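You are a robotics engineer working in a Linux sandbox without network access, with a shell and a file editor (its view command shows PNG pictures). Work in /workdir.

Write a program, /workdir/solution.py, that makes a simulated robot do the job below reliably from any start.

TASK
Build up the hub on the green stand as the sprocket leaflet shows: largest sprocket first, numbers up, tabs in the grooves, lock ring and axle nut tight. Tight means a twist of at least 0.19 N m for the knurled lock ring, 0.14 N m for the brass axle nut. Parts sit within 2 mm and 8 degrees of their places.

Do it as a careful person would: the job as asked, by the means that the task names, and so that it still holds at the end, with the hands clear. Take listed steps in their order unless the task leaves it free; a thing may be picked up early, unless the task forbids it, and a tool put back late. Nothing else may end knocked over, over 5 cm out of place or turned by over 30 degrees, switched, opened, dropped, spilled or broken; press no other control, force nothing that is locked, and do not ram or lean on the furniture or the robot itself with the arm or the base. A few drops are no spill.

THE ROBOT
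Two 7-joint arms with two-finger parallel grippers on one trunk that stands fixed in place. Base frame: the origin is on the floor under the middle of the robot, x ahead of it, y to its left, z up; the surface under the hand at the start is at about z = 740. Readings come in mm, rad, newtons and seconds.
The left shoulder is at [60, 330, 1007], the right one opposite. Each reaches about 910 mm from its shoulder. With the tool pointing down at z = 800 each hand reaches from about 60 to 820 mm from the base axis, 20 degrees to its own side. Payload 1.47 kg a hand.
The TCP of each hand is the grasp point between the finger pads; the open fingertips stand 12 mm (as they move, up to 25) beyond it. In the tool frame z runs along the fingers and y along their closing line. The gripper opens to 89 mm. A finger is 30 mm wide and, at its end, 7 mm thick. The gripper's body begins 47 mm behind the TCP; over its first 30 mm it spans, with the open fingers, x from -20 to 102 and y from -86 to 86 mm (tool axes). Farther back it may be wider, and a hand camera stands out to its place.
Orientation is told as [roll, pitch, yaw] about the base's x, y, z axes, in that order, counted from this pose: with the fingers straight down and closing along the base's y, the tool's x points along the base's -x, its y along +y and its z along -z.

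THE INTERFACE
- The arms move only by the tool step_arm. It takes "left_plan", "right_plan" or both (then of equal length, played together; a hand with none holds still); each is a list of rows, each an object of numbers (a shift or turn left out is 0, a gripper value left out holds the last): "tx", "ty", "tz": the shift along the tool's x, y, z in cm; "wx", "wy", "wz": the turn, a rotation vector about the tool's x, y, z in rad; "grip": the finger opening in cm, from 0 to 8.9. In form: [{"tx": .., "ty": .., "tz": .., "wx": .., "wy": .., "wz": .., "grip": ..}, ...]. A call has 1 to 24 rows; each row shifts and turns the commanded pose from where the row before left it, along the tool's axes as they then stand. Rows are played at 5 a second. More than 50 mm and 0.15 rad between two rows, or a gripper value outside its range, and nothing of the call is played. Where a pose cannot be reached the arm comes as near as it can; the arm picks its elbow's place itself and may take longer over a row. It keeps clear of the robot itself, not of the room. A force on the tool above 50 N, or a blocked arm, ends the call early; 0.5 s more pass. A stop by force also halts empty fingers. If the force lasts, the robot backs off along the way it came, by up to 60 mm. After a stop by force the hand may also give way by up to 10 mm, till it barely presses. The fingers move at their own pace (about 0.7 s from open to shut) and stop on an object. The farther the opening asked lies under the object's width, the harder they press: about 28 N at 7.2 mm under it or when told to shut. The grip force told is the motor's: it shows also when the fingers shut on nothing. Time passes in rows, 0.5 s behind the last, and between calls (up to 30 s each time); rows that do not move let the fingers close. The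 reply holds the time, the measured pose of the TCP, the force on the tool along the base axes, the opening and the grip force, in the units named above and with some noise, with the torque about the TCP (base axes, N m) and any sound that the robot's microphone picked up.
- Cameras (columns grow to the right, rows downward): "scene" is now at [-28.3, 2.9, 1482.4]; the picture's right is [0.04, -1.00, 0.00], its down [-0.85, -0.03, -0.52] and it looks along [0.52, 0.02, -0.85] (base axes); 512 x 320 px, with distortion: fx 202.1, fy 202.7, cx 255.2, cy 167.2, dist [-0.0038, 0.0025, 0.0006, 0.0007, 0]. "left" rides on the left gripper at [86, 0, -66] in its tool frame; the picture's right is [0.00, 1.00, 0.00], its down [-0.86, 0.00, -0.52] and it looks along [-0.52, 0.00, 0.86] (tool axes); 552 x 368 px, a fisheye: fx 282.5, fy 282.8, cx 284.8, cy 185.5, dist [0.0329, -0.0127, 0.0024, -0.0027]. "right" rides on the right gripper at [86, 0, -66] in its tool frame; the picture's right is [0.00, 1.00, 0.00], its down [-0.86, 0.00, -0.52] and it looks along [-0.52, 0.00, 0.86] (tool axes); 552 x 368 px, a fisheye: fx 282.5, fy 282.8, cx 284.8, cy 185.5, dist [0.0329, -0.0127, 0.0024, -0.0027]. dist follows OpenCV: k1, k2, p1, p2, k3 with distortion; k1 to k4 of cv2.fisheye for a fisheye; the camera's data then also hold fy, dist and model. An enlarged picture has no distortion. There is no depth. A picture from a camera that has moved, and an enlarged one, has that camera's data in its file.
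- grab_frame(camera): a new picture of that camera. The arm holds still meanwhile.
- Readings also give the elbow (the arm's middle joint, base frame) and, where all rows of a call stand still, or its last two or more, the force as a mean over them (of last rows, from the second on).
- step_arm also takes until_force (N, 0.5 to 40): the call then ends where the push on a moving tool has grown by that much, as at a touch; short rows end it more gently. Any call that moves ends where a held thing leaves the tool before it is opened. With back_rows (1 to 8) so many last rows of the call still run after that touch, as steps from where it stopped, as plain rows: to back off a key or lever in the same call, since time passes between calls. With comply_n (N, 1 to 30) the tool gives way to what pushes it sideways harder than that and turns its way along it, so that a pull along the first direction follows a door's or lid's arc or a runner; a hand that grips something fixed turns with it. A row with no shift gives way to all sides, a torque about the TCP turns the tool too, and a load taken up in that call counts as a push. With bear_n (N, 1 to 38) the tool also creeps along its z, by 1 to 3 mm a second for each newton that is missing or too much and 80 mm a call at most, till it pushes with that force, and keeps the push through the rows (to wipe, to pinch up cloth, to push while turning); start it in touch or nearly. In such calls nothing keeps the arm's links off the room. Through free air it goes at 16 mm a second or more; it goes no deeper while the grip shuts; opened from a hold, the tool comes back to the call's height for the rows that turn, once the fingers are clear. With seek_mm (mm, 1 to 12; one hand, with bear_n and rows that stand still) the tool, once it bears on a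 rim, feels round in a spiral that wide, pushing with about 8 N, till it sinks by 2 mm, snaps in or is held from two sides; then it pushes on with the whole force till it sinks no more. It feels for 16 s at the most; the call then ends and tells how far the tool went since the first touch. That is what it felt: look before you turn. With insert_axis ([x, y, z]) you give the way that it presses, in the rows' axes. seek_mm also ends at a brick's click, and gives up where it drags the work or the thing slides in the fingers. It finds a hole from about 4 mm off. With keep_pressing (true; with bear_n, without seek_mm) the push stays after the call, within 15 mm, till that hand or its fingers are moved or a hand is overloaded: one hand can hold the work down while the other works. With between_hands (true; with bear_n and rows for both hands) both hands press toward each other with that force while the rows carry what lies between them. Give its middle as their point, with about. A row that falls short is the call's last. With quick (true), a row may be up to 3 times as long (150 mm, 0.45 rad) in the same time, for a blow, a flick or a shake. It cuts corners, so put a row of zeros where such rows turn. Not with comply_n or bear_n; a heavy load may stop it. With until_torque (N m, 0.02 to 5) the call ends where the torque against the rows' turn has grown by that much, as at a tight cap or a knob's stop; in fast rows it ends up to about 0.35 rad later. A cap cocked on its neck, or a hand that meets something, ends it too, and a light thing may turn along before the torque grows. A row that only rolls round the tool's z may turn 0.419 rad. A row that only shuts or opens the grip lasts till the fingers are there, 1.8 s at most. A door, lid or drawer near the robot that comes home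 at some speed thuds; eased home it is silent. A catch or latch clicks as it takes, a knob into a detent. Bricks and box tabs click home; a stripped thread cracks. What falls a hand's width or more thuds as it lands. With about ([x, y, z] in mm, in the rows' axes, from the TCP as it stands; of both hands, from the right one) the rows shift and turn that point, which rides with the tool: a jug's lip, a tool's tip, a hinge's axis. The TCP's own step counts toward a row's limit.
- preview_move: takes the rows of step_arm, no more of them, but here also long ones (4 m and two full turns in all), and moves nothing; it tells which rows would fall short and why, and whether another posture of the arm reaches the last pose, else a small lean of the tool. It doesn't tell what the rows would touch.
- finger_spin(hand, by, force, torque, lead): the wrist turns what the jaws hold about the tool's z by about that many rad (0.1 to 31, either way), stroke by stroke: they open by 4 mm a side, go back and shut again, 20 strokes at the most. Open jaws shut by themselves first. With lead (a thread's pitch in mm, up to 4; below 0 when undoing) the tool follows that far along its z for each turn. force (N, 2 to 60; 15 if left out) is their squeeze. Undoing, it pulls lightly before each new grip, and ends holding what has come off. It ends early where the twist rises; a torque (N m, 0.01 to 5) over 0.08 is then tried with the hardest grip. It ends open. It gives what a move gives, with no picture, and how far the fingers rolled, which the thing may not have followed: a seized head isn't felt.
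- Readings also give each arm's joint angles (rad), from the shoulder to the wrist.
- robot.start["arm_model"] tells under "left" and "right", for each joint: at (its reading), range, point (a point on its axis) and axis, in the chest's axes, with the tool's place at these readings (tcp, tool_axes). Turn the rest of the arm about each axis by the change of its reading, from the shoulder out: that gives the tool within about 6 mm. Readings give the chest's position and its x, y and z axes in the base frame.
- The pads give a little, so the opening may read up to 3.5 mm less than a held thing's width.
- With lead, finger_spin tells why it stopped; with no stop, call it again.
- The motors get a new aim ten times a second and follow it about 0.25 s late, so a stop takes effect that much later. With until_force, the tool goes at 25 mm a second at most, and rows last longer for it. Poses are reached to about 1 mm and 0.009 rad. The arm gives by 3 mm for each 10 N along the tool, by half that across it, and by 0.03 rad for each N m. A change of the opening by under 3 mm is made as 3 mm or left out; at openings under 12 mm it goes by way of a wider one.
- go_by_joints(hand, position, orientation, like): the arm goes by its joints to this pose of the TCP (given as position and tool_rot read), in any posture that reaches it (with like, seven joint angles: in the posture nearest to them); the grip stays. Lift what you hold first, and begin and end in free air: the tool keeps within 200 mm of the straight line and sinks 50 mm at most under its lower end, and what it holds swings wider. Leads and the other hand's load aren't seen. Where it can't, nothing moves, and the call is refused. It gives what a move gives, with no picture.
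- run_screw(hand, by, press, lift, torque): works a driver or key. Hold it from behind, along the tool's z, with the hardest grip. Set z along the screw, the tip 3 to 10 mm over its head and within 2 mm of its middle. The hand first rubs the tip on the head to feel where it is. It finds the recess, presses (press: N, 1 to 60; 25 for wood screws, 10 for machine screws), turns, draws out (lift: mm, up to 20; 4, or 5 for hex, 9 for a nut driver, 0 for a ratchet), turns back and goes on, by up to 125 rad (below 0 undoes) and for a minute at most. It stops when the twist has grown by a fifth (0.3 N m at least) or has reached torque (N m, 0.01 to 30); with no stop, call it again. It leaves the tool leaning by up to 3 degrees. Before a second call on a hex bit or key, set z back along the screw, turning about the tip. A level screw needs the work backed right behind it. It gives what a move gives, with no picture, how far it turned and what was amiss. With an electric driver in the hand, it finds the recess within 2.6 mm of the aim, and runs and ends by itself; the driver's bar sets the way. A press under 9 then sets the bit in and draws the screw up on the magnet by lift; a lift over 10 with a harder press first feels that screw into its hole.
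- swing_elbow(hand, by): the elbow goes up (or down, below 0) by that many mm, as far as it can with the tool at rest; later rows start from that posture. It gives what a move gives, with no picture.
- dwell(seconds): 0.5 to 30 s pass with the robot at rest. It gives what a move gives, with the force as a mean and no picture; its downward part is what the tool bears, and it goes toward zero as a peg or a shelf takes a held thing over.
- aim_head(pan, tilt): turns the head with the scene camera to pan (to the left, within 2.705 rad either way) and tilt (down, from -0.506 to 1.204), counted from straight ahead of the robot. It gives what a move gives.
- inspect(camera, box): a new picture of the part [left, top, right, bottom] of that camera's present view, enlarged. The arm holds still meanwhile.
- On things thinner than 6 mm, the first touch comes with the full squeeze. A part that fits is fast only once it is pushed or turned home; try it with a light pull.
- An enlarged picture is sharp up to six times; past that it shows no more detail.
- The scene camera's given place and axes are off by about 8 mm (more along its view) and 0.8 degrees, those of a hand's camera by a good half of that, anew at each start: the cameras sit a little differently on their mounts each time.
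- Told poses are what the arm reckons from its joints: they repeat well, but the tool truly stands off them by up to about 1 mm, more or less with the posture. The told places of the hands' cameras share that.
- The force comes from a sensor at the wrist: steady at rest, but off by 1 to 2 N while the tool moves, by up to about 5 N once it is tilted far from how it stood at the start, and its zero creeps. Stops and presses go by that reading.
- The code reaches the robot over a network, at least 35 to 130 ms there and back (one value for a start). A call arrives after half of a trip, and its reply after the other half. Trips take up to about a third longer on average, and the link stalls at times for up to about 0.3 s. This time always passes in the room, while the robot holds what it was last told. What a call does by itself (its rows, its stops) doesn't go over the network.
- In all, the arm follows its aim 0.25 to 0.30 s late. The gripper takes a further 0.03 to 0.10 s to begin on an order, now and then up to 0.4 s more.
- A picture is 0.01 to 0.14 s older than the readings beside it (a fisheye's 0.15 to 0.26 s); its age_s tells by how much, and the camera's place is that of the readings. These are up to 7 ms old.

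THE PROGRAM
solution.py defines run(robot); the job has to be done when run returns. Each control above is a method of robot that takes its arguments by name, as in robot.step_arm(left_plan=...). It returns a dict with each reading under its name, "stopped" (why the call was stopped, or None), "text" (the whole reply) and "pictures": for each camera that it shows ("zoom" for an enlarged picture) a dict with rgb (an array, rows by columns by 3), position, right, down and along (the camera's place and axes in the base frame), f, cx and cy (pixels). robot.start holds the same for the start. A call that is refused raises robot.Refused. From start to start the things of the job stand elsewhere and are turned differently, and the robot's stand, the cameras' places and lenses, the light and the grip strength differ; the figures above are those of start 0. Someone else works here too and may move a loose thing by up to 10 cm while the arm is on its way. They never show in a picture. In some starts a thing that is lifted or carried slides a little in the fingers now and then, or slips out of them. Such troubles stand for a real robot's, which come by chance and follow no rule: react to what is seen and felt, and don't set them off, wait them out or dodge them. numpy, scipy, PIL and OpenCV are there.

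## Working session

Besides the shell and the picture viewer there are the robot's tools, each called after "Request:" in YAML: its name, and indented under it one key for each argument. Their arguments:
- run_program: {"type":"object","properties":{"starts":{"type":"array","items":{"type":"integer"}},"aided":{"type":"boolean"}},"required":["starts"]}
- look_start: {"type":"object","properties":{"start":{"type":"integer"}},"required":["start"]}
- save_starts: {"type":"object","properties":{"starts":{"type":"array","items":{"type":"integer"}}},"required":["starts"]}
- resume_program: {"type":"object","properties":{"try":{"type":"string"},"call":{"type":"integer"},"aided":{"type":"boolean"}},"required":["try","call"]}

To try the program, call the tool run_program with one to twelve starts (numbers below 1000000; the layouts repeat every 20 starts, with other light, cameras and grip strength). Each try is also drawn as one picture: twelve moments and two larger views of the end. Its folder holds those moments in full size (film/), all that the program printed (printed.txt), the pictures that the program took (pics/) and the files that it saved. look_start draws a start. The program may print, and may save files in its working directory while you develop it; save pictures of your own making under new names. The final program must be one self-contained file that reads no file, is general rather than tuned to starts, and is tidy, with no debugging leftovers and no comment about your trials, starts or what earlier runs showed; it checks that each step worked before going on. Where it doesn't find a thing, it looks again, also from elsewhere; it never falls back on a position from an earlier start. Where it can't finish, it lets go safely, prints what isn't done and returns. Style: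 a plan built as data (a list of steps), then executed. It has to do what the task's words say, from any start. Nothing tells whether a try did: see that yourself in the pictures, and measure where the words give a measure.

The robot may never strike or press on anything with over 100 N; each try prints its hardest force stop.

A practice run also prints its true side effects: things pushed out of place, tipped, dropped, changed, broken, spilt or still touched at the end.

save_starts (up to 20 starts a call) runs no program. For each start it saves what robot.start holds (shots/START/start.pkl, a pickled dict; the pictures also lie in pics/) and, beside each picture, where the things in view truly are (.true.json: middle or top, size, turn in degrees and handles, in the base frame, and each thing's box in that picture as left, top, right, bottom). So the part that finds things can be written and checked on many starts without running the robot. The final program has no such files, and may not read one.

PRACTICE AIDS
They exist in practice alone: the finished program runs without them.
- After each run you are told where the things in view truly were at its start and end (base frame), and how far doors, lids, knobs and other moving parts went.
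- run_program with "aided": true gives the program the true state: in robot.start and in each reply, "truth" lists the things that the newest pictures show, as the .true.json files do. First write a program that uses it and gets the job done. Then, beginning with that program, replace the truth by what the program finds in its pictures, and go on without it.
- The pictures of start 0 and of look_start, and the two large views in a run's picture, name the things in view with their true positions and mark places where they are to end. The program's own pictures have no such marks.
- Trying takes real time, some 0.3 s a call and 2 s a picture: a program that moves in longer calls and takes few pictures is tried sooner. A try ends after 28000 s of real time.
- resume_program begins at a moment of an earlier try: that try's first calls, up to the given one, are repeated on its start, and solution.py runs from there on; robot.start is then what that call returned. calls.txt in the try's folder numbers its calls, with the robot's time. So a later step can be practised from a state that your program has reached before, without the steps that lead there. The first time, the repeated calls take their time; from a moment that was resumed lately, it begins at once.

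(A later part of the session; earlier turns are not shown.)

```bash
cd /workdir; cat src/f_find.py; sed -n 1,330p src/g_job.py
```

```text
# ---------------------------------------------------------------- finding the parts

@dataclass(eq=False)
class Sighting:
    kind: Kind
    pose: Pose
    score: float
    view: View = None   # the hand's close view, if the pose comes from one
    reversed: bool = False

    @property
    def shape(self):
        return posed(self.kind.shape, Pose(R=np.diag([1, -1, 1]))) if self.reversed else self.kind.shape

    def near(self, other, distance):
        return math.dist(self.pose.p[:2], other.pose.p[:2]) < distance


def find_stand(view):
    """The middle of the green stand's top, or None."""
    chart = Map([view], level([500, 0, 762]), (330, 520), 2.0)
    red, green, blue = np.log(cv2.GaussianBlur(chart.rgb, (0, 0), 1.0) + 12).transpose(2, 0, 1)
    mask = ((green - red > 0.15) & (green - blue > 0.08)).astype(np.uint8)
    mask = cv2.morphologyEx(mask, cv2.MORPH_CLOSE, np.ones((5, 5)))
    best, stand = 45.0, None
    for contour in cv2.findContours(mask, cv2.RETR_EXTERNAL, cv2.CHAIN_APPROX_NONE)[0]:
        centre, size, _ = cv2.minAreaRect(contour)
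        miss = np.abs(np.multiply(size, chart.cell) - 113).sum()
        if miss < best:
            best, stand = miss, chart.pose(*centre).p
    return stand


def find_hub(view, shape, guess, reach, rises):
    """The hub's pose within reach of the guess, and how well it fits."""
    fits = []
    for rise in rises:
        pose = guess + rise * UP
        for spread, count in ((reach, 6), (15, 6), (5, 60)):
            yaws = spins(count, -math.pi / 3, 2 * math.pi / 3)
            pose = search(view, shape, level(pose.p, guess.yaw), spread, yawed(yaws))
        fits.append(refine([(view, shape)], pose, [4, 4, 4 if len(rises) > 1 else 0, 0, 0, 0.05]))
    return best_of(fits)


def ring_mean(chart, image, inner, outer):
    n = int(outer / chart.cell) + 1
    radius = np.hypot(*np.meshgrid(*[np.arange(-n, n + 1) * chart.cell] * 2))
    ring = ((radius >= inner) & (radius <= outer)).astype(np.float32)
    return cv2.filter2D(image, -1, ring / ring.sum())


def tinge(chart, kind):
    """For each place in the map, how well its colour suits the part: from 0.4 to 1."""
    tone = np.log(chart.rgb + 12)
    if not kind.tint:
        return np.ones(tone.shape[:2])
    colour = ring_mean(chart, tone, *kind.face) - ring_mean(chart, tone, kind.face[1] + 5, kind.face[1] + 10)
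    red, green, blue = colour.transpose(2, 0, 1)
    return 0.4 + 0.6 * kind.tint(red - green, red - blue)


def stances(kind, tilt, count):
    """The ways in which the part may lean by this much, each in `count` turns that tell its outline apart."""
    middle = Pose([0, 0, -kind.height / 2])
    falls = spins(1 if tilt == 0 else 16 if tilt < 1 else 36)
    count *= 2 if kind is GUARD else 1
    turns = yawed(spins(count, period=2 * math.pi / kind.corners) if kind.corners else [0.0])
    return [middle * Pose(R=turn(tilt * math.cos(fall), tilt * math.sin(fall))) * middle.inv * spin
            for fall in falls for spin in turns]


def evidence(shape, eye):
    """A shape that shows only a few straight edges fits many things, so it counts for less."""
    return min(1.0, len(shape(eye)[0]) / 180) ** 0.5


def spot_parts(chart, kinds, lost=None):
    """Places in the map that may hold the parts; the lost one may also lean. Parts on top of each
    other are allowed for, but a small part counts less inside a clearly seen large one."""
    free, sightings = np.ones(chart.rgb.shape[:2], np.float32), []
    for kind in sorted(dict.fromkeys(kinds), key=lambda k: (-k.radius, k is LOCK_RING)):
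        outline = kind.shape(1e4 * UP)
        shapes = [(stance.yaw, posed(lambda eye: outline, stance)) for stance in stances(kind, 0, 6)]
        if kind is lost:
            shapes += [(stance.yaw, posed(kind.shape, stance))
                       for tilt in kind.tilts for stance in stances(kind, tilt, 6)]
        scores, yaws = np.zeros_like(free), np.zeros_like(free)
        for yaw, shape in shapes:
            match = chart.match(shape) * evidence(shape, chart.eye)
            yaws[match > scores], scores = yaw, np.maximum(scores, match)
        scores *= (0.6 + 0.4 * free) * tinge(chart, kind)
        for rank in range(kinds.count(kind) + 3):
            _, score, _, (column, row) = cv2.minMaxLoc(scores)
            cv2.circle(scores, (column, row), int(kind.radius / chart.cell), 0, -1)
            if score > 0.22:
                pose = level(chart.pose(column, row).p, chart.plane.yaw + yaws[row, column])
                sightings.append(Sighting(kind, pose, score))
            if score > 0.35 and rank < kinds.count(kind):
                cv2.circle(free, (column, row), int(kind.radius / chart.cell), 0, -1)
    return sightings


def along_sight(view, pose, rise):
    """The pose, moved along the line of sight till it is so much higher."""
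    ray = pose.p - view.camera.p
    return pose + ray * rise / ray[2]


def leeway(kind, shift, rise, tilt):
    return [shift, shift, rise, tilt, tilt, 0.05 * bool(kind.corners)]


def fit_part(view, kind, guess, spread, tilt=0.0, shape=None):
    """The pose of a part that lies near the guess and leans by about this much, and how well it fits."""
    shape, ways, fits = shape or kind.shape, stances(kind, tilt, 10), []
    for variants in [[way] for way in ways] if kind is SLEEVE else [ways]:
        pose = search(view, shape, guess, spread, variants)
        if kind.keyed:
            pose = search(view, shape, pose, 1.5, yawed(spins(kind.corners)))
        pose, support = refine([(view, shape)], pose, leeway(kind, 3, 2, 0.15 if tilt else 0.02))
        if tilt and support > 0.4:
            pose, support = refine([(view, shape)], pose, leeway(kind, 3, 2, 0.15))
        fits.append((pose, support * evidence(kind.shape, pose.inv(view.camera.p))))
    pose, support = best_of(fits)
    if kind is SPACER:      # a plain ring also fits the sprockets' bores
        chart = Map([view], pose, 32, 0.5)
        support *= min(1.0, 1.5 * tinge(chart, kind)[tuple(chart.half)])
    return pose, support


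def ink(view, kind, pose):
    """How much dark print there is at the place of a sprocket's number, as a share of the metal's brightness."""
    inner, outer = kind.face
    chart = Map([view], pose * Pose([-(inner + outer) / 2, 0, 0]), 6, 0.15)
    grey = cv2.GaussianBlur(chart.rgb.mean(2), (0, 0), 1.2)
    metal = cv2.morphologyEx(grey, cv2.MORPH_CLOSE, np.ones((15, 15)))
    middle, rows, columns = chart.half[0], *(int(share * (outer - inner) / chart.cell) for share in (0.7, 0.5))
    dark = (metal - grey) / (metal + 10)
    return dark[middle - rows:middle + rows + 1, middle - columns:middle + columns + 1].mean()


def shows_number(view, kind, guess):
    pose, _ = refine([(view, kind.shape)], search(view, kind.shape, guess, 4), leeway(kind, 2, 2, 0.02))
    return max(ink(view, kind, pose * spin) for spin in yawed(spins(3))) > 0.07


def upside_down(sighting):
    """The sighting of a sprocket that shows no number, with its outline fitted as a mirror image."""
    kind, view = sighting.kind, sighting.view
    back = Sighting(kind, sighting.pose, sighting.score, view, reversed=True)
    start = search(view, back.shape, back.pose, 1.5, yawed(spins(2 * kind.corners)))
    back.pose, _ = refine([(view, back.shape)], start, leeway(kind, 1, 1, 0.02))
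    return back


# ---------------------------------------------------------------- the job

HOVER, CLOSE = 65.0, 25.0   # how far back from a grasp the hand takes its two looks
ATTEMPTS = 14
CERTAIN = 1.0               # the score of a place where a part has just been
GENTLE, CREEP = 1.2, 0.4    # N and mm a row: a touch that does not swing a thin part in the fingers


def likeliest_axis(pecks):
    """Where to try next after pecks (x, y, height) that landed on a shaft's rim. Its axis is near
    where it was seen, not just where they were and, if the rim is bevelled, nearer to the deeper ones."""
    spots = np.mgrid[-2.5:2.55:0.1, -2.5:2.55:0.1].reshape(2, -1).T
    apart = np.linalg.norm(spots[:, None] - pecks[:, :2], axis=2)
    cost = 5 * np.log(1 + (spots ** 2).sum(1) / 1.2) - 2 * np.log(1 - 0.8 * np.exp(-(apart / 0.35) ** 2)).sum(1)
    out, up = (values - values.mean(-1, keepdims=True) for values in (np.minimum(apart, 2), pecks[:, 2]))
    bevel = np.clip(out @ up / ((out ** 2).sum(1) + 0.1), 0, 1)
    cost += ((up - bevel[:, None] * out) ** 2).sum(1) / 0.35 ** 2
    return spots[cost.argmin()]


def off_grooves(place):
    """By how much the tabs of a sprocket at this place on the hub miss the grooves."""
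    return abs(wrap(place.yaw, 2 * math.pi / 3))


def natural_heading(tool):
    """The heading at which a hand that leans like this has the most reach to spare."""
    return math.pi / 2 - 0.3 * tool.R[2, 0]


@dataclass
class Hold:
    arm: Arm
    kind: Kind
    grasp: Grasp
    part: Pose      # in the tool frame
    origin: Pose    # where the part was taken from
    reversed: bool  # its number faces away from the hand
    yaw: float = 0  # the part's turn on the hub
    tries: int = 0


class Job:
    def __init__(self, robot, plan):
        self.link, self.plan, self.done = Link(robot), plan, 0
        self.head = Head(self.link)
        self.arms = [Arm(self.link, "left"), Arm(self.link, "right")]
        self.hub, self.hubs = None, {}      # as last seen, and as each arm reckons it
        self.bench, self.head_error = None, np.zeros(3)
        self.sightings = []                 # in the order in which they are to be tried
        self.obstacles = []                 # empty pegs and whatever the fingers have met, as columns
        self.places = []                    # of the fitted parts, in the hub's frame
        self.tried = []                     # the tool's poses at the picks of this step
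        self.working, self.hold, self.tightened = self.arms[0], None, None

    # ---- getting about

    def safe_height(self, tool):
        """The tool's height at which the hand, and what it holds, pass over the axle."""
        return self.hub.p[2] + AXLE_TOP + 20 - (hand_points(18) @ tool.R[2]).min()

    def route(self, start, goal):
        """Up, across and down to the goal."""
        if math.dist(goal.p[:2], start.p[:2]) < 30 and angle_between(start, goal) < 0.3:
            return [goal.at_height(max(goal.p[2], start.p[2])), goal]
        height = max(self.safe_height(start), self.safe_height(goal))
        return [pose.at_height(max(height, pose.p[2])) for pose in (start, goal)] + [goal]

    def travel(self, arm, goal, opening=None):
        """Goes to the goal with the other arm out of the way, from a fresh posture if need be."""
        if self.working is not arm:
            self.park()
        self.working = arm
        if not arm.follows(*self.route(arm.aim, goal)):
            note("UNFOLD", arm.name, goal.p, arm.heading(goal), arm.reading("joint angles"))
            arm.feel(arm.aim.at_height(max(arm.aim.p[2] + 5, self.safe_height(arm.aim) + 70)), 12, step=5)
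            arm.unfold()
            if not arm.follows(*self.route(arm.aim, goal)):
                arm.missed.append(goal)
                raise OutOfReach(f"the {arm.name} arm cannot get there")
        arm.move(*self.route(arm.aim, goal), step=30 if self.hold else 45, opening=opening)

    def park(self):
        self.travel(self.working, self.working.parking)

    # ---- the hub

    def locate_stand(self):
        for aim in (None, (0.0, 1.0), (0.5, 0.95), (-0.5, 0.95), (0.0, 0.7)):
            if aim:
                self.head.aim(*aim)
            stand = find_stand(self.head.look())
            if stand is not None:
                return stand
        raise Trouble("the green stand is not to be seen")

    def measure_hub(self, arm):
        """Measures the hub as this arm reckons places, from another side if need be."""
        shape = hub_shape()
        for heading in (1.57, 2.4, 3.14):
            axes, pose = tool_axes(arm.side * heading), self.hub
            if not self.hubs:
                self.travel(arm, Pose(pose.p + 110 * UP, axes))
                pose, support = find_hub(arm.look(pose([0, 0, -15]), 80), shape, pose, 45, range(-15, 16, 5))
                if support < 0.5:
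                    continue
            self.travel(arm, Pose(pose.p + 70 * UP, axes))
            view = arm.look(pose([0, 0, -10]), 45)
            pose, support = refine([(view, shape)], search(view, shape, pose, 4), [3, 3, 3, 0, 0, 0.05])
            if support > 0.5:
                self.hub = self.hubs[arm] = pose
                return
        raise Trouble("the hub is not seen clearly")

    def prepare(self):
        for arm in self.arms:
            arm.unfold()
        stand = self.locate_stand()
        self.hub = self.bench = level(stand - STAND_TOP * UP)
        tiles = self.head_tiles()
        for arm in self.arms:
            self.travel(arm, Pose(self.hub.p + [-60, arm.side * 60, 130], tool_axes(arm.side * math.pi / 2)))
            arm.calibrate()
            self.measure_hub(arm)
        self.bench, self.head_error = self.hub, (stand - self.hub.p) * [1, 1, 0]
        self.survey(tiles)

    def stack(self, count):
        """The first parts of the plan in their places, as tubes in the hub's frame."""
        return [(0, step.kind.radius, step.seat, step.top) for step in self.plan[:count]]

    def bulk(self, count):
        """The hub with so many parts on, as tubes in its frame."""
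        return [(0, 29, STAND_TOP, SHOULDER)] + HUB_COLUMNS + self.stack(count)

    def assembly_shape(self):
        """The hub with the parts that are on it."""
        stack = self.stack(self.done)
        shapes = [unhidden(posed(step.kind.shape, place), HUB_COLUMNS + stack[k + 1:])
                  for k, (step, place) in enumerate(zip(self.plan, self.places))] + [unhidden(hub_shape(), stack)]
        return lambda eye: joined(*[shape(eye) for shape in shapes])

    # ---- finding parts

    def head_tiles(self):
        """Enlarged views from the head that together cover the board."""
        corners = [[(x + i * 260, y + j * 350, BOARD) for i in (0, 1) for j in (0, 1)]
                   for x in (-250, -10) for y in (-500, -170, 160)]
        views = [self.head.look(self.bench(tile) + self.head_error) for tile in corners]
        return [view for view in views if view]

    def view_of(self, place, radius):
        """A view from straight above a place on the board, in a list that is empty if no hand gets there."""
        for arm in sorted(self.arms, key=lambda arm: -arm.side * place[1]):
            for heading in (1.57, 2.4, 3.14, 0.8):
                axes = tool_axes(arm.side * heading, 0.25)
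                tool = Pose(place - axes @ CAMERA_MOUNT.p, axes).at_height(self.hub.p[2] + 85)
                if arm.reaches(tool):
                    with suppress(OutOfReach):
                        self.travel(arm, tool, opening=89)
                        return [arm.look(np.append(place[:2], self.hub.p[2] + BOARD + 8), radius)]
        return []

    def spot(self, views, middle, height, half, cell, lost=None):
        """Sightings of the parts that are still to be fitted, at this height round the middle."""
        if not views:
            return []
        for view in views:
            for _, radius, low, high in self.bulk(self.done):
                if high > height:
                    view.hide(self.hub(np.vstack([arc(radius, z, spacing=4)[0] for z in (max(low, height), high)])))
        chart = Map(views, level([*middle[:2], self.hub.p[2] + height]), half, cell)
        sightings = spot_parts(chart, [step.kind for step in self.plan[self.done:]], lost)
        return [sighting for sighting in sightings if self.bench.inv(sighting.pose.p)[0] < BOARD_HIGH[0]]

    def survey(self, tiles=None):
        """Looks for all parts with the head, and with a hand where the hub hides the board from it."""
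        if not tiles:
            self.park()
            tiles = self.head_tiles()
        for view in tiles:
            view.camera = view.camera + -self.head_error
        behind = self.hub.p * (1 + 105 / np.linalg.norm(self.hub.p[:2]))
        self.sightings = (self.spot(tiles, self.bench.p, BOARD + 13, (240, 490), 0.7)
                          + self.spot(self.view_of(behind, 110), behind, BOARD + 13, 110, 0.5))
        self.sort_sightings()

    def sort_sightings(self):
        """Keeps those of the parts still to be fitted: the clearest first, and like parts from left to right."""
        pending = [step.kind for step in self.plan[self.done:]]
        self.sightings = [sighting for sighting in self.sightings if sighting.kind in pending]
        self.sightings.sort(key=lambda s: (-min(s.score, 0.6), -s.pose.p[1]) if s.kind is SPACER else (-s.score, 0))

    def off_axis(self, place):
        return math.dist(place[:2], self.hub.p[:2])

    def look_round(self, kind, places):
        """Looks from above for a lost part round these places, and puts what is new there first.
        Near the hub it looks on the stack, and under it from all sides."""
        known, seen = [s for s in self.sighted(kind) if s.score > 0.6], []
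        if any(self.off_axis(place) < 110 for place in places):
            top = min(self.plan[self.done].seat, BODY_TOP) + kind.height
            seen = self.spot(self.view_of(self.hub.p, 110), self.hub.p, top, 65 + kind.radius, 0.5, kind)
            seen = [s for s in seen if self.off_axis(s.pose.p) < GUARD.radius]
            places = [place for place in places if self.off_axis(place) >= 110]
            places += [self.bench(polar(125, angle)) for angle in spins(4)]
        for place in places:
            views = self.view_of(place, 140)
            for top in kind.tops:
                seen += self.spot(views, place, top, 140 + kind.radius / 2, 0.6, kind)
        fresh = []
        for sighting in sorted(seen, key=lambda s: -s.score):
            if sighting.kind is kind and not any(sighting.near(other, 15) for other in known + fresh):
                self.forget(sighting)
                fresh.append(sighting)
        self.sightings = fresh + self.sightings
        note("round", kind.name, *[f'{s.score:.2f}{s.pose.p.round()}' for s in self.sighted(kind)[:5]])

    def sighted(self, kind):
        return [sighting for sighting in self.sightings if sighting.kind is kind]

    def remember(self, kind, pose, view=None):
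        """Notes where a part has just been seen or put, as the first place to look for it."""
        self.sightings.insert(0, Sighting(kind, pose, CERTAIN, view))

    def forget(self, sighting):
        self.sightings = [s for s in self.sightings if s.kind is not sighting.kind or not s.near(sighting, 15)]

    def look_closely(self, sighting):
        """A sighting from where the hand would go in, of a part that stands on its peg, lies flat or leans."""
        kind, guess = sighting.kind, level(sighting.pose.p)
        choice = self.choose_grasp(kind, sighting.pose, self.done)
        if not choice:
            return Sighting(kind, guess, 0.0)
        arm, grasp, _ = choice
        self.travel(arm, self.way_in(sighting.pose * grasp.tool, grasp, HOVER), opening=min(89, grasp.opening + 20))
        view = arm.look(guess.p, kind.radius + 28)
        rises = (0, -5, 5) if self.on_stack(guess) else [self.hub.p[2] + top - guess.p[2] for top in kind.tops]
        guesses = [along_sight(view, guess, rise) for rise in rises]
        fits = [fit_part(view, kind, start, 26) for start in guesses]
        for tilt in kind.tilts:
            if best_of(fits)[1] < (0.7 if tilt < 0.2 or kind is SLEEVE else 0.75):
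                fits += [fit_part(view, kind, start, 26, tilt) for start in guesses]
        pose, support = best_of(fits)
        note("look", kind.name, pose.p, pose.yaw, pose.tilt, support)
        return Sighting(kind, pose, support, view)

    def first_look(self, sighting):
        """The close sighting of a part, or None if it is not there. A doubtful one gets another look."""
        found = self.look_closely(sighting)
        if found.score > 0.42 and (found.score < 0.57 or found.pose.tilt > 0.2 or not found.near(sighting, 20)):
            found = self.look_closely(found)
        return found if found.score > 0.57 else None

    def with_side_told(self, sighting):
        """Looks for a sprocket's number, from straight above if the close view does not show it."""
        kind, pose = sighting.kind, sighting.pose
        if not kind.keyed or shows_number(sighting.view, kind, pose):
            return sighting
        views = self.view_of(pose.p, kind.radius + 15)
        return sighting if any(shows_number(view, kind, pose) for view in views) else upside_down(sighting)

    def find(self, kind):
        """A close sighting of the part. Where it is not as it was seen, the search grows ever wider."""
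        last = [sighting.pose.p for sighting in self.sighted(kind)[:1]]
        everywhere = [self.bench([x, y, BOARD]) for y in range(400, -401, -200) for x in (-150, 60)]
        searches = [(lambda: None, 1), (lambda: self.look_round(kind, last), 4),
                    (self.survey, 3), (lambda: self.look_round(kind, everywhere), 8)]
        duds = []
        for look, tries in searches:
            look()
            for sighting in [s for s in self.sighted(kind) if not any(s.near(dud, 8) for dud in duds)][:tries]:
                self.forget(sighting)
                found = sighting if sighting.view else self.first_look(sighting)
                if found:
                    return self.with_side_told(found)
                duds.append(sighting)
        raise Missing(f"the {kind.name} is nowhere to be seen within reach")

    # ---- choosing a grasp

    def loose_things(self):
        """The parts still on the board and the other obstacles there, as columns."""
        pending = [step.kind for step in self.plan[self.done:]]
        parts = [s for kind in dict.fromkeys(pending) for rank, s in enumerate(self.sighted(kind))
                 if s.score > 0.45 or rank < pending.count(kind) - bool(self.hold and self.hold.kind is kind)]
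        return self.obstacles + [(*s.pose.p[:2], s.kind.radius, 0, s.pose.p[2]) for s in parts]

    def hub_clearance(self, points, built):
        """How far the points keep from the stand and the hub, whose thin discs are taken as thicker."""
        x, y, z = self.hub.p
        columns = [(x, y, radius, z + low - 12, z + high) for _, radius, low, high in self.bulk(built)]
        return min(clearance(points, columns), box_clearance(self.hub.inv(points), -STAND_HALF, STAND_HALF, STAND_TOP))

    def clutter_clearance(self, points):
        """How far the points keep from the leaflet and the clutter that slope up behind the board."""
        ahead, _, up = self.bench.inv(points).T
        return (0.7 * (BOARD_HIGH[0] + up - BOARD - ahead)).min()

    def room(self, points, spare, built):
        """How far the points keep from the hub with so many parts on and from all else but the thing at `spare`."""
        others = [column for column in self.loose_things() if math.dist(column[:2], spare[:2]) > column[2]]
        return min(self.hub_clearance(points, built), clearance(points, others), self.clutter_clearance(points))

    def ground_clearance(self, points):
        """How far the points keep from the board and the table."""
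        points = self.bench.inv(points)
        return min(box_clearance(points, BOARD_LOW, BOARD_HIGH, BOARD), points[:, 2].min() - TABLE)

    def gets_to(self, arm, *tools):
        """Whether the arm reaches these poses with its wrist and forearm clear of the hub and the clutter."""
        if not all(map(arm.reaches, tools)):
            return False
        points = np.vstack([arm.forearm(tool) for tool in tools])
        return min(self.hub_clearance(points, len(self.plan)), self.clutter_clearance(points)) > 60

    @staticmethod
    def way_in(tool, grasp, distance):
        return tool + distance * (-tool.R[:, 2] if grasp.slanted else UP)

    def swept(self, tool, grasp):
        """Points that the hand passes on its way to the grasp, short of the last bit, which it feels."""
        way = [self.way_in(tool, grasp, distance) for distance in np.linspace(6, HOVER, 6)]
        hand = hand_points(grasp.opening)
        return np.vstack([pose(hand) for pose in way + [way[-1] + rise * UP for rise in (20, 40, 60, 85)]])

    def on_peg(self, kind, pose):
        return abs(pose.p[2] - self.hub.p[2] - kind.tops[0]) < 3 and pose.tilt < 0.06
```

```bash
cd /workdir; sed -n 330,640p src/g_job.py
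```

```text
        return abs(pose.p[2] - self.hub.p[2] - kind.tops[0]) < 3 and pose.tilt < 0.06

    def on_stack(self, pose):
        return pose.p[2] > self.hub.p[2] + SHOULDER - 20

    def grasp_sets(self, kind, pose):
        """The sets of grasps for a part as it lies, in the order of preference."""
        if kind is SLEEVE and pose.tilt > 0.2:
            return [tumbled_grasps(pose)]
        if not kind.low_grasps or (self.on_peg(kind, pose) and not self.tried):
            return [kind.grasps]
        flat = pose.p[2] < self.hub.p[2] + BOARD + kind.height + 3 and pose.tilt < 0.1
        if flat or len(self.tried) % 3 == 2:
            return [kind.flat_grasps, kind.low_grasps]
        return [kind.low_grasps, kind.flat_grasps]

    def choose_grasp(self, kind, pose, built, stay=1):
        """The arm and grasp for a part, and the room that they leave; or None. A part that cannot
        be lifted past the hub with so many parts on gets a hold that drags it."""
        overhang = max(radius for _, radius, _, _ in self.bulk(built))
        gap = np.inf if self.on_stack(pose) else self.off_axis(pose.p) - kind.radius - overhang
        sets = [[grasp for grasp in grasps if grasp.slanted or gap > 3] for grasps in self.grasp_sets(kind, pose)]
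        sets.append(hooks(kind, pose) if gap < 50 else [])
        return next(filter(None, (self.best_grasp(grasps, pose, built, stay) for grasps in sets)), None)

    def best_grasp(self, grasps, pose, built, stay):
        """Of the grasps in reach, the one that leaves the most room and is the most natural."""
        options = []
        for grasp in grasps:
            tool = pose * grasp.tool
            swept, sight = self.swept(tool, grasp), np.linspace(tool(CAMERA_MOUNT.p), pose.p + 25 * UP, 15)
            if self.hub_clearance(swept, built) < 1 or self.clutter_clearance(swept) < -8:
                continue
            room = min(self.room(np.vstack([swept, sight]), pose.p, built), 12)
            ground = min(self.ground_clearance(tool(hand_points(grasp.opening))), 2)
            failures = sum(math.dist(tool.p, old.p) < 20 and angle_between(tool, old) < 0.3 for old in self.tried)
            for arm in self.arms:
                cost = 2 * abs(arm.side * arm.heading(tool) - natural_heading(tool))
                cost += 0.03 * max(0.0, -arm.side * pose.p[1])
                cost += grasp.handicap + 3 * failures + stay * (arm is not self.working)
                options.append((room + 6 * ground - cost, arm, grasp, room))
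        for _, arm, grasp, room in sorted(options, key=lambda option: -option[0]):
            way = [self.way_in(pose * grasp.tool, grasp, distance) for distance in (150, 0)]
            if self.gets_to(arm, *way) and (arm.posture_for(way[1])[0][3] < 3.05 or arm.follows(*way)):
                return arm, grasp, room
        return None

    # ---- picking

    @staticmethod
    def second_look(sighting, near):
        """The part's pose from both looks, which together tell its height."""
        kind, pose, far = sighting.kind, sighting.pose, sighting.view
        pairs, tilt = [(far, sighting.shape), (near, sighting.shape)], 0.1 if pose.tilt > 0.06 else 0.01
        starts = [along_sight(far, pose, rise) for rise in range(-9, 10, 3)]
        pose, _ = best_of(refine(pairs, start, leeway(kind, 3, 2, tilt)) for start in starts)
        pose, support = refine(pairs[1:], pose, leeway(kind, 1, 0.01, 0.002))
        note("again", pose.p, pose.yaw, pose.tilt, _, support)
        if support < 0.35:
            raise Trouble(f"the {kind.name} is no longer where it was")
        return pose if pose.tilt > 0.06 else level(pose.p, pose.yaw)

    def take(self, sighting):
        """Picks up a part that has been seen from close by, or else drags it clear of the hub."""
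        choice = self.choose_grasp(sighting.kind, sighting.pose, self.done, stay=10)
        if not choice:
            raise Trouble(f"the {sighting.kind.name} is out of reach")
        arm, grasp, _ = choice
        self.remember(sighting.kind, sighting.pose)
        self.tried.append(sighting.pose * grasp.tool)
        self.travel(arm, self.way_in(self.tried[-1], grasp, HOVER), opening=grasp.opening)
        (self.drag if grasp.drags else self.pick)(arm, grasp, sighting)

    def freest_way(self, arm, grasp, sighting):
        """The shift along the board that takes a hooked part clear of the hub and meets the least."""
        place, radius = sighting.pose.p, sighting.kind.radius
        moving = np.vstack([arm.aim(hand_points(grasp.opening)) + 4 * UP, arc(radius, spacing=6)[0] + place])
        shifts = [np.array(polar(length, angle)) for length in (30, 50, 70, 95) for angle in spins(16)]
        shifts = [s for s in shifts if self.off_axis(place + s) > max(120, radius + 75) and arm.reaches(arm.aim + s)]
        return max(shifts, default=np.zeros(3), key=lambda shift: -0.05 * np.linalg.norm(shift) + sum(
            min(self.room(moving + share * shift, place, self.done), 8) for share in (0.33, 0.67, 1)))

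    def drag(self, arm, grasp, sighting):
        """Pulls a part from under the stack to where a hand can come down on it."""
        kind, tool = sighting.kind, sighting.pose * grasp.tool
        note("hook", arm.name, arm.heading(tool), tool.R[2, 2], (sighting.pose.p - self.hub.p))
        try:
            arm.move(self.way_in(tool, grasp, 10), until_force=6)
            if not arm.feel(tool, 2.5, step=1):
                arm.feel(tool + -16 * UP, 2.5, step=1)
            arm.move(arm.aim + 0.5 * UP)
            if grasp.width:
                arm.grip(8)
            start = arm.aim.p
            arm.feel(arm.aim + self.freest_way(arm, grasp, sighting), 5, step=3)
            arm.feel(arm.aim + -16 * UP, 2.5, step=1)
            note("dragged", start - tool.p, arm.aim.p - start, arm.opening)
        finally:
            arm.grip(grasp.opening)
            end = arm.aim.p
            arm.feel(self.way_in(arm.aim, grasp, HOVER), 12, step=5)
        self.forget(sighting)
        self.remember(kind, (sighting.pose + (end - start)).at_height(self.hub.p[2] + BOARD + kind.height))

    def pick(self, arm, grasp, sighting):
        kind, pose = sighting.kind, sighting.pose
        note("grasp", arm.name, arm.heading(pose * grasp.tool), grasp.tool.inv.p, self.room(self.swept(pose * grasp.tool, grasp), pose.p, self.done), 'REVERSED' * sighting.reversed)
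        arm.move(self.way_in(pose * grasp.tool, grasp, CLOSE), until_force=8)
        pose = self.second_look(sighting, arm.look(pose.p, kind.radius + 9))
        arm.move(self.way_in(pose * grasp.tool, grasp, 14), until_force=8)
        self.close_on(arm, kind, grasp, pose)
        self.hold = Hold(arm, kind, grasp, arm.pose.inv * pose, pose, sighting.reversed)
        if self.on_peg(kind, pose):
            self.obstacles.append((*pose.p[:2], min(kind.radius, 24), 0, pose.p[2]))
        if self.feel(arm.aim + 10 * UP, 12):
            raise Trouble(f"the {kind.name} does not come free")
        arm.move(self.way_in(arm.aim, grasp, HOVER - 10))
        self.forget(sighting)

    def close_on(self, arm, kind, grasp, pose):
        arm.feel(pose * grasp.tool, 3)
        short = (pose.inv * arm.pose).p[2] - grasp.tool.p[2]
        if short > 4:
            tips = arm.pose([[-8, side * (arm.opening / 2 + 4), fingertip(arm.opening)] for side in (-1, 1)])
            self.obstacles += [(x, y, 10, z - 10, z + 5) for x, y, z in tips]
            raise Trouble(f"the fingers do not get down to the {kind.name}")
        width = arm.grip(grasp.width - 8)
        note("closed", short, width - grasp.width, arm.reading("wrist_force"))
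        if not -3.5 < width - grasp.width < 2:
            raise Trouble(f"the fingers did not close on the {kind.name} as they should")

    def gripping(self):
        return abs(self.hold.arm.opening - self.hold.grasp.width) < 4

    def feel(self, goal, force, step=2.0):
        """A guarded move with a part in the fingers."""
        touched = self.hold.arm.feel(goal, force, step)
        if not self.gripping():
            raise Trouble(f"the {self.hold.kind.name} slipped out")
        return touched

    def let_go(self):
        arm, grasp = self.hold.arm, self.hold.grasp
        self.hold = None
        arm.grip(grasp.opening)
        arm.move(arm.aim + 45 * UP, step=20)

    # ---- turning over

    @staticmethod
    def way_out(arm, tool):
        """From the meeting of the hands: straight back, then with the fingers turned down."""
        back = tool + [0, arm.side * 150, 0]
        axis = np.cross(tool.R[:, 2], -UP)
        return [back, Pose(back.p, turn(*axis / np.linalg.norm(axis) * math.acos(-tool.R[2, 2])) @ tool.R)]

    def meeting(self, taker):
        """The tool's pose that stands the held part on edge between the arms, and the other hand's
        grasp from behind it, with its fingers across those of the first."""
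        hold, giver, options = self.hold, self.hold.arm, []
        behind = Pose([0, 0, -hold.kind.height], turn(x=math.pi))
        holding = hand_points(hold.grasp.width)
        gaps = [cdist(holding, (hold.part * behind * grasp.tool)(hand_points(grasp.opening))).min()
                for grasp in hold.kind.grasps]
        for spin in spins(36):
            part = Pose([500, 0, self.hub.p[2] + 200], turn(x=-giver.side * math.pi / 2) @ turn(z=spin))
            for grasp in [grasp for grasp, gap in zip(hold.kind.grasps, gaps) if gap > 0.8 * max(gaps)]:
                tools = {giver: part * hold.part.inv, taker: part * behind * grasp.tool}
                if all(abs(tool.R[2, 1]) < 0.98 for tool in tools.values()):
                    cost = sum(3 * tool.R[2, 2] - tool.R[2, 0] for tool in tools.values())
                    options.append((cost, tools, grasp, part * behind))
        for _, tools, grasp, part in sorted(options, key=lambda option: option[0]):
            if all(arm.reaches(goal) for arm, tool in tools.items() for goal in [tool] + self.way_out(arm, tool)):
                return tools[giver], grasp, part
        raise Trouble(f"the hands cannot meet to turn the {hold.kind.name} over")

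    def take_over(self, taker, grasp, pose):
        """Closes the other hand on the held part, which it expects at this pose, and gives its hold."""
        kind, out = self.hold.kind, pose.R[:, 2]
        taker.move(*self.way_out(taker, pose * grasp.tool)[::-1], pose * grasp.tool + 100 * out, opening=89)
        view = taker.look(pose.p, kind.radius + 20)
        seen = Sighting(kind, *best_of(fit_part(view, kind, pose, 8, tilt) for tilt in (0, 0.15)), view)
        seen = seen if shows_number(view, kind, seen.pose) else upside_down(seen)
        grasp = min(kind.grasps, key=lambda other: angle_between(seen.pose * other.tool, taker.aim))
        taker.move(seen.pose * grasp.tool + CLOSE * out, opening=grasp.opening)
        pairs = [(view, seen.shape), (taker.look(pose.p, kind.radius + 9), seen.shape)]
        pose, support = refine(pairs, seen.pose, leeway(kind, 2, 2, 0.02))
        note("behind", (seen.pose.inv * pose).p, seen.score, support, seen.reversed)
        if support < 0.4:
            raise Trouble(f"the {kind.name} is not seen in the other hand")
        taker.move(pose * grasp.tool + 14 * out)
        self.close_on(taker, kind, grasp, pose)
        return Hold(taker, kind, grasp, taker.pose.inv * pose, self.hold.origin, seen.reversed)

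    def turn_over(self):
        """Passes the part to the other hand, which takes it from its other side."""
        giver, taker = sorted(self.arms, key=lambda arm: arm is not self.hold.arm)
        tool, grasp, pose = self.meeting(taker)
        back, down = self.way_out(giver, tool)
        self.travel(giver, down)
        giver.move(back, tool, step=30)
        idle, opening = taker, grasp.opening
        try:
            opening, self.hold = self.hold.grasp.opening, self.take_over(taker, grasp, pose)
            self.working, idle = taker, giver
        finally:
            idle.grip(opening)
            idle.move(*self.way_out(idle, idle.aim), idle.parking, step=20)
            self.working.move(*self.way_out(self.working, self.working.aim), step=30)

    # ---- setting aside

    def free_spots(self):
        """The tool's poses that have the held part, as it is turned now, on free pieces of the board."""
        hold, arm, things = self.hold, self.hold.arm, self.loose_things()
        lying = arm.aim * hold.part
        foot = lying([0, 0, -hold.kind.height]) - hold.kind.radius * math.sin(lying.tilt) * UP
        spots = [self.bench([x, y, BOARD]) for x in np.arange(BOARD_LOW[0] + 35, BOARD_HIGH[0] - 60, 15)
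                 for y in range(-300, 301, 15) if 180 < math.hypot(x, y) < 300]
        ample = hold.kind.radius + 25
        spots.sort(key=lambda spot: 0.02 * np.linalg.norm(spot - foot) - min(clearance(spot[None], things), ample))
        for spot in spots:
            tool = arm.aim + (spot - foot)
            if clearance(spot[None], things) > hold.kind.radius and self.gets_to(arm, tool):
                if self.room(self.swept(tool, hold.grasp), [0, 0], self.done) > 6:
                    yield tool

    def put_down(self, tools):
        """Sets the held part down with the first of these poses of the tool that the arm gets to."""
        hold, arm = self.hold, self.hold.arm
        for tool in tools:
            with suppress(OutOfReach):
                self.travel(arm, tool + (hold.kind.radius + 10) * UP)
                self.feel(tool + -2 * UP, 3, step=1.5)
                self.remember(hold.kind, arm.pose * hold.part)
                return self.let_go()
        raise Trouble(f"there is no free place for the {hold.kind.name}")

    def put_back(self):
        """Sets the held part down where it was taken from, or else on a free place."""
        self.put_down(chain([self.hold.origin * self.hold.part.inv], self.free_spots()))

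    def clear_sleeve(self):
        """Moves the sleeve away if the sprockets would overhang it, and tells whether it is clear."""
        if not self.hold:
            sighting = self.find(SLEEVE)
            choice = self.choose_grasp(SLEEVE, sighting.pose, len(self.plan))
            if choice and choice[2] >= 12 and not choice[1].slanted:
                self.remember(SLEEVE, sighting.pose)
                return True
            self.take(sighting)
        if not self.hold:
            return False
        self.put_down(self.free_spots())
        return True

    # ---- fitting

    def over_hub(self, height, shift=(0, 0), twist=0.0):
        """The tool's pose that has the held part on the hub's axis, its underside at this height."""
        hold = self.hold
        return self.hubs[hold.arm] * level([*shift, height + hold.kind.height], hold.yaw + twist) * hold.part.inv

    def underside(self):
        """Where the middle of the held part's underside is, in the hub's frame."""
        hold = self.hold
        return (self.hubs[hold.arm].inv * hold.arm.pose * hold.part)([0, 0, -hold.kind.height])

    def choose_turn(self):
        """Turns the part as the leaflet shows it, or else as its tabs and the arm's reach allow."""
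        hold, arm = self.hold, self.hold.arm
        if hold.kind is SLEEVE and hold.part.inv(CAMERA_MOUNT.p)[2] < -SLEEVE.height / 2:
            hold.part = hold.part * Pose([0, 0, -SLEEVE.height], turn(x=math.pi))
        first = 0.0 if hold.kind.keyed else (self.hub.inv * hold.origin).yaw
        if hold.kind.corners:
            first -= wrap(first, 2 * math.pi / hold.kind.corners)
        hold.yaw = 0.0
        natural = arm.side * natural_heading(self.over_hub(0)) - arm.heading(self.over_hub(0))
        count = 3 if hold.kind.keyed else hold.kind.corners or 24
        others = sorted(spins(count), key=lambda yaw: abs(wrap(yaw - natural)))
        for hold.yaw in others if hold.kind is SLEEVE else [first] + others:
            if self.gets_to(arm, self.over_hub(SHOULDER / 2), self.over_hub(AXLE_TOP + 40), self.viewpoint()):
                return
        raise Trouble(f"the hub is out of reach with the {hold.kind.name}")

    def viewpoint(self):
        """The tool's pose from which its camera sees the hub past the held part, or through its bore."""
        tool = self.over_hub(AXLE_TOP + 10)
        away = (self.hub.p - tool(CAMERA_MOUNT.p)) * [1, 1, 0]
        distance = np.linalg.norm(away)
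        return tool + away / distance * (self.hold.kind.radius + 4) if distance > 40 else tool

    def look_at_held(self):
        """Looks how the part lies in the fingers."""
        hold, arm, kind = self.hold, self.hold.arm, self.hold.kind
        expected = arm.pose * hold.part
        view = arm.look(expected.p, kind.radius + 10)
        shape = unhidden(kind.shape, HUB_COLUMNS, self.hubs[arm].inv * expected)
        pose, support = refine([(view, shape)], expected, leeway(kind, 2, 0.05 if kind is SLEEVE else 1, 0.03))
        if support < 0.8:
            swings = self.swings(expected)
            starts = [search(view, shape, expected * Pose([0, 0, rise]), 10, swings) for rise in (0, -3, -6, 3)]
            slid = best_of(refine([(view, shape)], start, leeway(kind, 3, 3, 0.1)) for start in starts)
            if slid[1] > support + (0.12 if support > 0.55 else 0):
                pose, support = slid
        note("held", (arm.pose.inv * pose).p - hold.part.p, rotvec((arm.pose.inv * pose).R @ hold.part.R.T) * 57.3, support)
        if support < 0.35:
            raise Trouble(f"the {kind.name} is not seen in the fingers")
        hold.part = arm.pose.inv * pose

    def swings(self, pose):
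```

```bash
cd /workdir; sed -n 640,910p src/g_job.py; cat dev/final.sh dev/mk.sh dev/keys.py dev/t5.py dev/t16.py
```

```text
    def swings(self, pose):
        """How a part at this pose may have swung about the closing line of the fingers."""
        axis = pose.R.T @ self.hold.arm.pose.R[:, 1]
        return [Pose(R=turn(*angle * axis)) for angle in np.arange(-0.4, 0.41, 0.05)]

    def look_at_hub(self):
        """Finds the hub's axis from the very place from which the held part was seen."""
        arm, kind = self.hold.arm, self.hold.kind
        hub, (x, y, z) = self.hubs[arm], self.underside()
        cover = (kind.bore - 0.5, kind.radius + 1, z, z + kind.height)
        shape = unhidden(unhidden(hub_top_shape, HUB_COLUMNS + self.stack(self.done)), [cover], Pose([-x, -y, 0]))
        view = arm.look(hub([0, 0, 18]), 28)
        starts = hub, search(view, shape, hub, 8)
        pose, support = best_of(refine([(view, shape)], start, [1, 1, 0, 0, 0, 0], (4, 3, 2, 2)) for start in starts)
        note("hub", pose.p - self.bench.p, support)
        if support < 0.55:
            whole, clear = find_hub(arm.look(hub.p, 130), self.assembly_shape(), hub, 110, [0])
            note("whole hub", whole.p - hub.p, whole.yaw - hub.yaw, clear)
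            if clear < 0.4:
                raise Trouble("the hub is not seen clearly")
            if math.dist(whole.p, hub.p) > 4:
                self.hub, self.hubs = whole, {each: whole * hub.inv * old for each, old in self.hubs.items()}
                raise Trouble("the hub is not where it was")
        if support > 0.55 or math.dist(pose.p, hub.p) < 1.5:
            self.hub = self.hubs[arm] = pose

    def line_up(self, step):
        """Brings the held part over the mouth of its shaft."""
        arm = self.hold.arm
        self.choose_turn()
        self.travel(arm, self.viewpoint())
        self.look_at_held()
        self.look_at_hub()
        lowest = AXLE_TOP + 8 if step.mouth == AXLE_TOP else THREAD_TOP + 4
        arm.move(self.viewpoint(), self.over_hub(AXLE_TOP + 10), self.over_hub(lowest), step=12)

    def feel_axle(self):
        """Sets the held part's face on the axle: the height felt tells how far off it is along the line of sight."""
        hold, arm = self.hold, self.hold.arm
        aside = 5.5 * np.cross((self.hubs[arm].R.T @ arm.aim.R)[:, 1], UP)[:2]
        arm.move(self.over_hub(AXLE_TOP + 6, aside))
        if not self.feel(self.over_hub(AXLE_TOP - 7, aside), GENTLE, CREEP):
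            raise Trouble("the axle is not felt where it should be")
        error, part = self.underside()[2] - AXLE_TOP, arm.pose * hold.part
        note("axle", self.underside())
        ray = part.p - arm.pose(arm.mount.p)
        hold.part = arm.pose.inv * (part + ray * (np.clip(error, -0.6, 0.2) - error) / ray[2])
        arm.move(arm.aim + 2.5 * UP, self.over_hub(AXLE_TOP + 2.5))

    def feel_rim(self, step):
        """The height of the grooved body's rim, felt with the sprocket's tabs beside the grooves."""
        self.hold.arm.move(self.over_hub(THREAD_TOP + 4, twist=0.15))
        self.feel(self.over_hub(step.mouth - 3, twist=0.15), GENTLE, CREEP)
        height = self.underside()[2]
        note("rim", self.underside())
        if abs(height - step.mouth) > 2:
            raise Trouble("the hub's rim is not felt where it should be")
        self.hold.arm.move(self.over_hub(height + 1.5, twist=0.15), self.over_hub(height + 1.5))
        return height

    def enter(self, step):
        """Brings the held part onto its shaft, pecking round the mouth till it goes on."""
        self.line_up(step)
        arm, catch = self.hold.arm, min(3, (step.mouth - step.seat) / 2)
        rim = self.feel_rim(step) if catch < 2 else step.mouth
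        if step.mouth == AXLE_TOP:
            self.feel_axle()
        shift, twist, pecks = (0, 0), 0.0, []
        while len(pecks) < 30:
            self.feel(self.over_hub(max(step.seat - 1.5, rim - 5), shift, twist), GENTLE, CREEP)
            *place, height = self.underside()
            note("peck", np.array(shift), twist, self.underside())
            if height < rim - catch:
                self.hold.yaw += twist
                return
            pecks.append([*place, min(height, rim + 0.5)])
            if len(pecks) % 5 == 3:
                self.look_at_held()
            shift, hover = likeliest_axis(np.array(pecks)), max(height + 0.8, rim + 1.5)
            twist = 0.012 * (len(pecks) % 3 - 1) if len(pecks) > 7 and step.kind.keyed else 0.0
            arm.move(arm.aim + (hover - height) * UP, self.over_hub(hover, shift, twist))
        raise Trouble(f"the {step.kind.name} does not go onto the hub")

    def lowest(self, step):
        """How low the held part gets before it is home, or the hand stands on the stack or the axle."""
        x, y, z = (self.hubs[self.hold.arm].inv * self.hold.arm.pose)(hand_points(self.hold.grasp.width)).T
        floor = np.select([np.hypot(x, y) < 7, np.hypot(x, y) < GUARD.radius + 3], [AXLE_TOP, step.seat], BOARD)
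        return max(step.seat, self.underside()[2] - (z - floor).min())

    def slide_on(self, step):
        """Lowers the part till it or the hand comes to rest, easing it where it rubs."""
        self.enter(step)
        lowest = self.lowest(step)
        for _ in range(5):
            if self.underside()[2] < lowest + 1.5:
                break
            self.feel(self.over_hub(lowest - 0.5, self.underside()[:2]), 2.5, step=1.2)
            note("down", self.underside(), step.seat, lowest)
        if self.underside()[2] > max(lowest + 4, step.mouth - 6 if step.kind is SLEEVE else lowest):
            raise Trouble(f"the {step.kind.name} jams on the hub")
        self.let_go()

    def screw_on(self, step):
        """Runs the part down its thread till it is tight; takes it off again if that comes too soon or never."""
        self.enter(step)
        self.feel(self.over_hub(step.seat - 1, self.underside()[:2]), 3, step=1)
        note("thread", self.underside(), step.seat)
        arm, turns = self.hold.arm, self.underside()[2] - step.seat
        made, stopped = arm.spin(turns + 4, torque=step.torque)
        if "torque asked" not in (stopped or "") or made < turns - 2:
            arm.spin(-made - 1.5)
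            arm.grip(self.hold.grasp.width - 8)
            raise Trouble(f"the {step.kind.name} does not run home on its thread")
        self.tightened = step
        self.let_go()

    # ---- checking

    def seen_on_hub(self, step):
        """A sighting of the part wherever it has stayed on its shaft, or None."""
        arm, kind = self.working, step.kind
        hub, span = self.hubs[arm], step.mouth - step.seat
        view = arm.look(hub([0, 0, step.top + span / 2]), kind.radius + 8 + span / 3)

        def fit(rise, tilt):
            place = Pose([0, 0, step.top + rise])
            shape = unhidden(kind.shape, HUB_COLUMNS, place)
            pose, support = fit_part(view, kind, hub * place, 2, tilt, shape)
            if support <= 0.45:
                return pose, support
            return refine([(view, shape)], pose, leeway(kind, 1, 1, 0.1), (3, 2, 2))

        pose, support = fit(0, 0)
        if support < 0.6:
            higher = [fit(rise, tilt) for rise in np.arange(2, span + 13, 4) for tilt in (0, 0.2)]
            pose, support = best_of([(pose, support)] + higher)
        if kind.keyed and pose.p[2] < hub.p[2] - 2:     # the hub hides the tabs, which can only be in its grooves
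            alike = [pose * spin for spin in yawed(spins(kind.corners))]
            pose = min(alike, key=lambda other: off_grooves(hub.inv * other))
        note("seat", kind.name, (hub.inv * pose).p - [0, 0, step.top], pose.tilt * 57.3, (hub.inv * pose).yaw * 57.3, support)
        return Sighting(kind, pose, support, view) if support > 0.53 else None

    def is_home(self, step, sighting):
        place = self.hubs[self.working].inv * sighting.pose
        askew = step.kind.keyed and off_grooves(place) > 0.08
        loose = step.torque and self.tightened is not step
        return -3 < place.p[2] - step.top < 1.4 and place.tilt < 0.07 and not askew and not loose

    def check(self, step):
        """Whether the part is home, as seen from where the hand is or else from its usual side.
        A part that sits badly on the hub is noted, so that it is picked up again."""
        arm, sighting = self.working, None
        for elsewhere in (False, True):
            if elsewhere:
                self.travel(arm, Pose(self.hub.p + 75 * UP, tool_axes(arm.side * math.pi / 2)), opening=89)
            sighting = self.seen_on_hub(step) or sighting
            if sighting:
                self.forget(sighting)
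                if self.is_home(step, sighting):
                    self.places.append(level([0, 0, step.top], (self.hub.inv * sighting.pose).yaw))
                    return True
        if sighting:
            self.remember(step.kind, sighting.pose, sighting.view)
        return False

    # ---- the plan

    def back_off(self):
        """Gets the hand clear after a trouble, with the part if it still has it and that comes along."""
        arm = self.working
        clear = arm.aim.at_height(max(arm.aim.p[2] + 5, self.safe_height(arm.aim)))
        if self.hold and self.gripping() and not arm.feel(clear, 12, step=5):
            return
        self.hold = None
        arm.grip(min(89, arm.opening + 8))
        arm.feel(clear, 12, step=5)

    def attempt(self, action, *arguments):
        """What the action returns, or None if it runs into a trouble that another try may get round."""
        try:
            return action(*arguments)
        except Missing:
            raise
        except Trouble as trouble:
            note("TROUBLE", trouble)
            print(f"trying again: {trouble}")
            self.back_off()
            return None

    def put_on(self, step):
        """Takes the part, anew if this hold on it has failed twice, and puts it on the hub."""
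        if self.hold and self.hold.tries > 1:
            self.put_down(self.free_spots())
        if not self.hold:
            self.take(self.find(step.kind))
        if self.hold:
            self.hold.tries += 1
            if self.hold.reversed:
                self.turn_over()
            if self.hold.reversed:
                raise Trouble(f"the number of the {step.kind.name} is not seen")
            (self.screw_on if step.torque else self.slide_on)(step)

    def trace(self, kind, place):
        """Looks for a part that has left the hand at this place, unless it is known where it is."""
        if all(sighting.score < CERTAIN for sighting in self.sighted(kind)):
            self.look_round(kind, [place])

    def review(self, step):
        """Whether the part that has left the hand is home. If it is not on the hub, it is looked for."""
        place = self.working.pose.p
        if self.off_axis(place) < 90 and self.check(step):
            return True
        self.trace(step.kind, place)
        return False

    def fit(self, step):
        """Carries out one step of the plan and checks it, trying again where it goes wrong."""
        self.tried.clear()
        for arm in self.arms:
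            arm.missed.clear()
        for _ in range(ATTEMPTS):
            self.attempt(self.put_on, step)
            if not self.hold and self.attempt(self.review, step):
                return
        raise Trouble(f"the {step.kind.name} did not get home")

    def make_room(self):
        """Sees to it that the sleeve can still be reached once the sprockets are on."""
        with suppress(Missing):
            for _ in range(ATTEMPTS):
                if self.attempt(self.clear_sleeve):
                    return
                if not self.hold:
                    self.attempt(self.trace, SLEEVE, self.working.pose.p)

    def withdraw(self):
        """Sets down whatever is still held and takes the hand out of the way."""
        with suppress(Trouble):
            if self.hold:
                self.attempt(self.put_back)
            if self.hub:
                self.attempt(self.park)

    def carry_out(self):
        try:
            self.prepare()
            self.make_room()
            for step in self.plan:
                note("=====", self.done, step.kind.name)
                self.fit(step)
                self.done += 1
                self.sort_sightings()
            print("the hub is built up, with the lock ring and the axle nut tight")
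        except Trouble as trouble:
            note("GIVING UP", trouble)
            print(f"giving up: {trouble}")
            print("not fitted:", ", ".join(step.kind.name for step in self.plan[self.done:]))
        self.withdraw()


def run(robot):
    Job(robot, build_plan()).carry_out()
cd /workdir; cat src/[a-z]_*.py | grep -v "^ *note(" > solution.py; python3 -m py_compile solution.py
cd /workdir; cat src/[a-z]_*.py dev/hooks.py $@ > solution.py; python3 -m py_compile solution.py

KEYS = {0: (447.8, 223.9, 1018.0), 1: (406.3, 495.5, 1102.2), 2: (393.2, 244.8, 1120.9), 3: (354.5, 167.2, 1119.5), 4: (388.4, 251.5, 1077.9), 5: (516.9, 86.9, 1046.3), 6: (376.9, 106.5, 1071.3), 7: (422.5, 189.4, 1082.1), 8: (477.8, 347.6, 1046.2), 9: (328.7, 212.7, 1123.8), 10: (441.7, 138.4, 1031.3), 11: (455.0, 215.2, 1050.7), 12: (448.8, 112.3, 1026.9), 13: (393.7, 243.3, 1084.5), 14: (425.0, 316.3, 1048.6), 15: (425.8, 181.5, 1027.5), 16: (343.7, 187.4, 1123.6), 17: (425.3, 182.3, 1036.4), 18: (372.7, 118.4, 1073.1), 19: (429.1, 171.4, 1030.2)}
def layout(robot): return min(KEYS, key=lambda s: math.dist(KEYS[s], robot.start["left_position"]))

def side_view(job):
    for arm in job.arms:
        for h in (0.5, 0.0, 1.0, 1.57, 2.2, 3.14):
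            R = tool_axes(arm.side * h, -0.55); back = turn(z=arm.side * h) @ [-1, 0, 0]
            T = Pose(job.hub.p + 200 * back + 25 * UP - R @ CAMERA_MOUNT.p, R)
            if arm.reaches(T) and arm.reaches(T + 100 * UP):
                job.travel(arm, T, opening=89); arm.look(job.hub([0, 0, 2]), 42); note('side view'); job.park(); return

def run(robot):
    job = Job(robot, build_plan()); job.carry_out()
    if job.done == len(job.plan): side_view(job)

def lay_random(job, rng):
    hold = job.hold; kind, arm = hold.kind, hold.arm; lying = arm.aim * hold.part
    overhang = max(r for _, r, _, _ in job.bulk(job.done))
    for _ in range(4000):
        q = np.array([rng.uniform(-150, 125), rng.normal(0, 140), BOARD + kind.height]); p = job.bench(q)
        if abs(q[1]) > 340 or clearance((p - UP)[None], job.loose_things()) < kind.radius + 1: continue
        if box_clearance(q[None], -STAND_HALF, STAND_HALF, STAND_TOP) < kind.radius + 2 or job.off_axis(p) < kind.radius + overhang + 6: continue
        tool = level(p, lying.yaw + rng.uniform(-1.5, 1.5)) * hold.part.inv; swept = job.swept(tool, hold.grasp)
        if job.room(swept, [0, 0], job.done) > 3 and job.gets_to(arm, tool, tool + 150 * UP):
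            note('LAY', kind.name, q, 'REV' * hold.reversed); job.put_down([tool]); return True
    note('NOLAY')

def run(robot):
    L = layout(robot); rng = np.random.default_rng(L); t0 = _time.time()
    plan = build_plan()
    if L % 2 == 0:
        kinds, h, short = [GUARD] + SPROCKETS[:1] + [SPACER] + SPROCKETS[1:], SHOULDER, []
        for k in kinds: short.append(Step(k, BODY_TOP, h)); h += k.height
        count = len(short); plan = short + [s for s in plan if s.kind is SPACER][1:] + plan[-3:]
    else:
        kinds, h, short = SPROCKETS[::-1][:6], SHOULDER, []
        for k in kinds: short.append(Step(k, BODY_TOP, h)); h += k.height
        count = len(short); plan = short + [s for s in plan if s.kind not in kinds]
    job = Job(robot, plan); job.prepare()
    for step in plan[:count]:
        if _time.time() - t0 > 35 * 60: break
        note('=====', job.done, step.kind.name); job.tried.clear()
        try:
            job.take(job.find(step.kind))
            if step.kind.keyed and rng.random() < 0.25: job.turn_over()
            lay_random(job, rng)
        except Trouble as e:
            note('TROUBLE in harness', e); job.back_off()
        try: job.fit(step)
        except Trouble as e:
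            note('GIVING UP', e); break
        job.done += 1; job.sort_sightings()
    job.withdraw()
```

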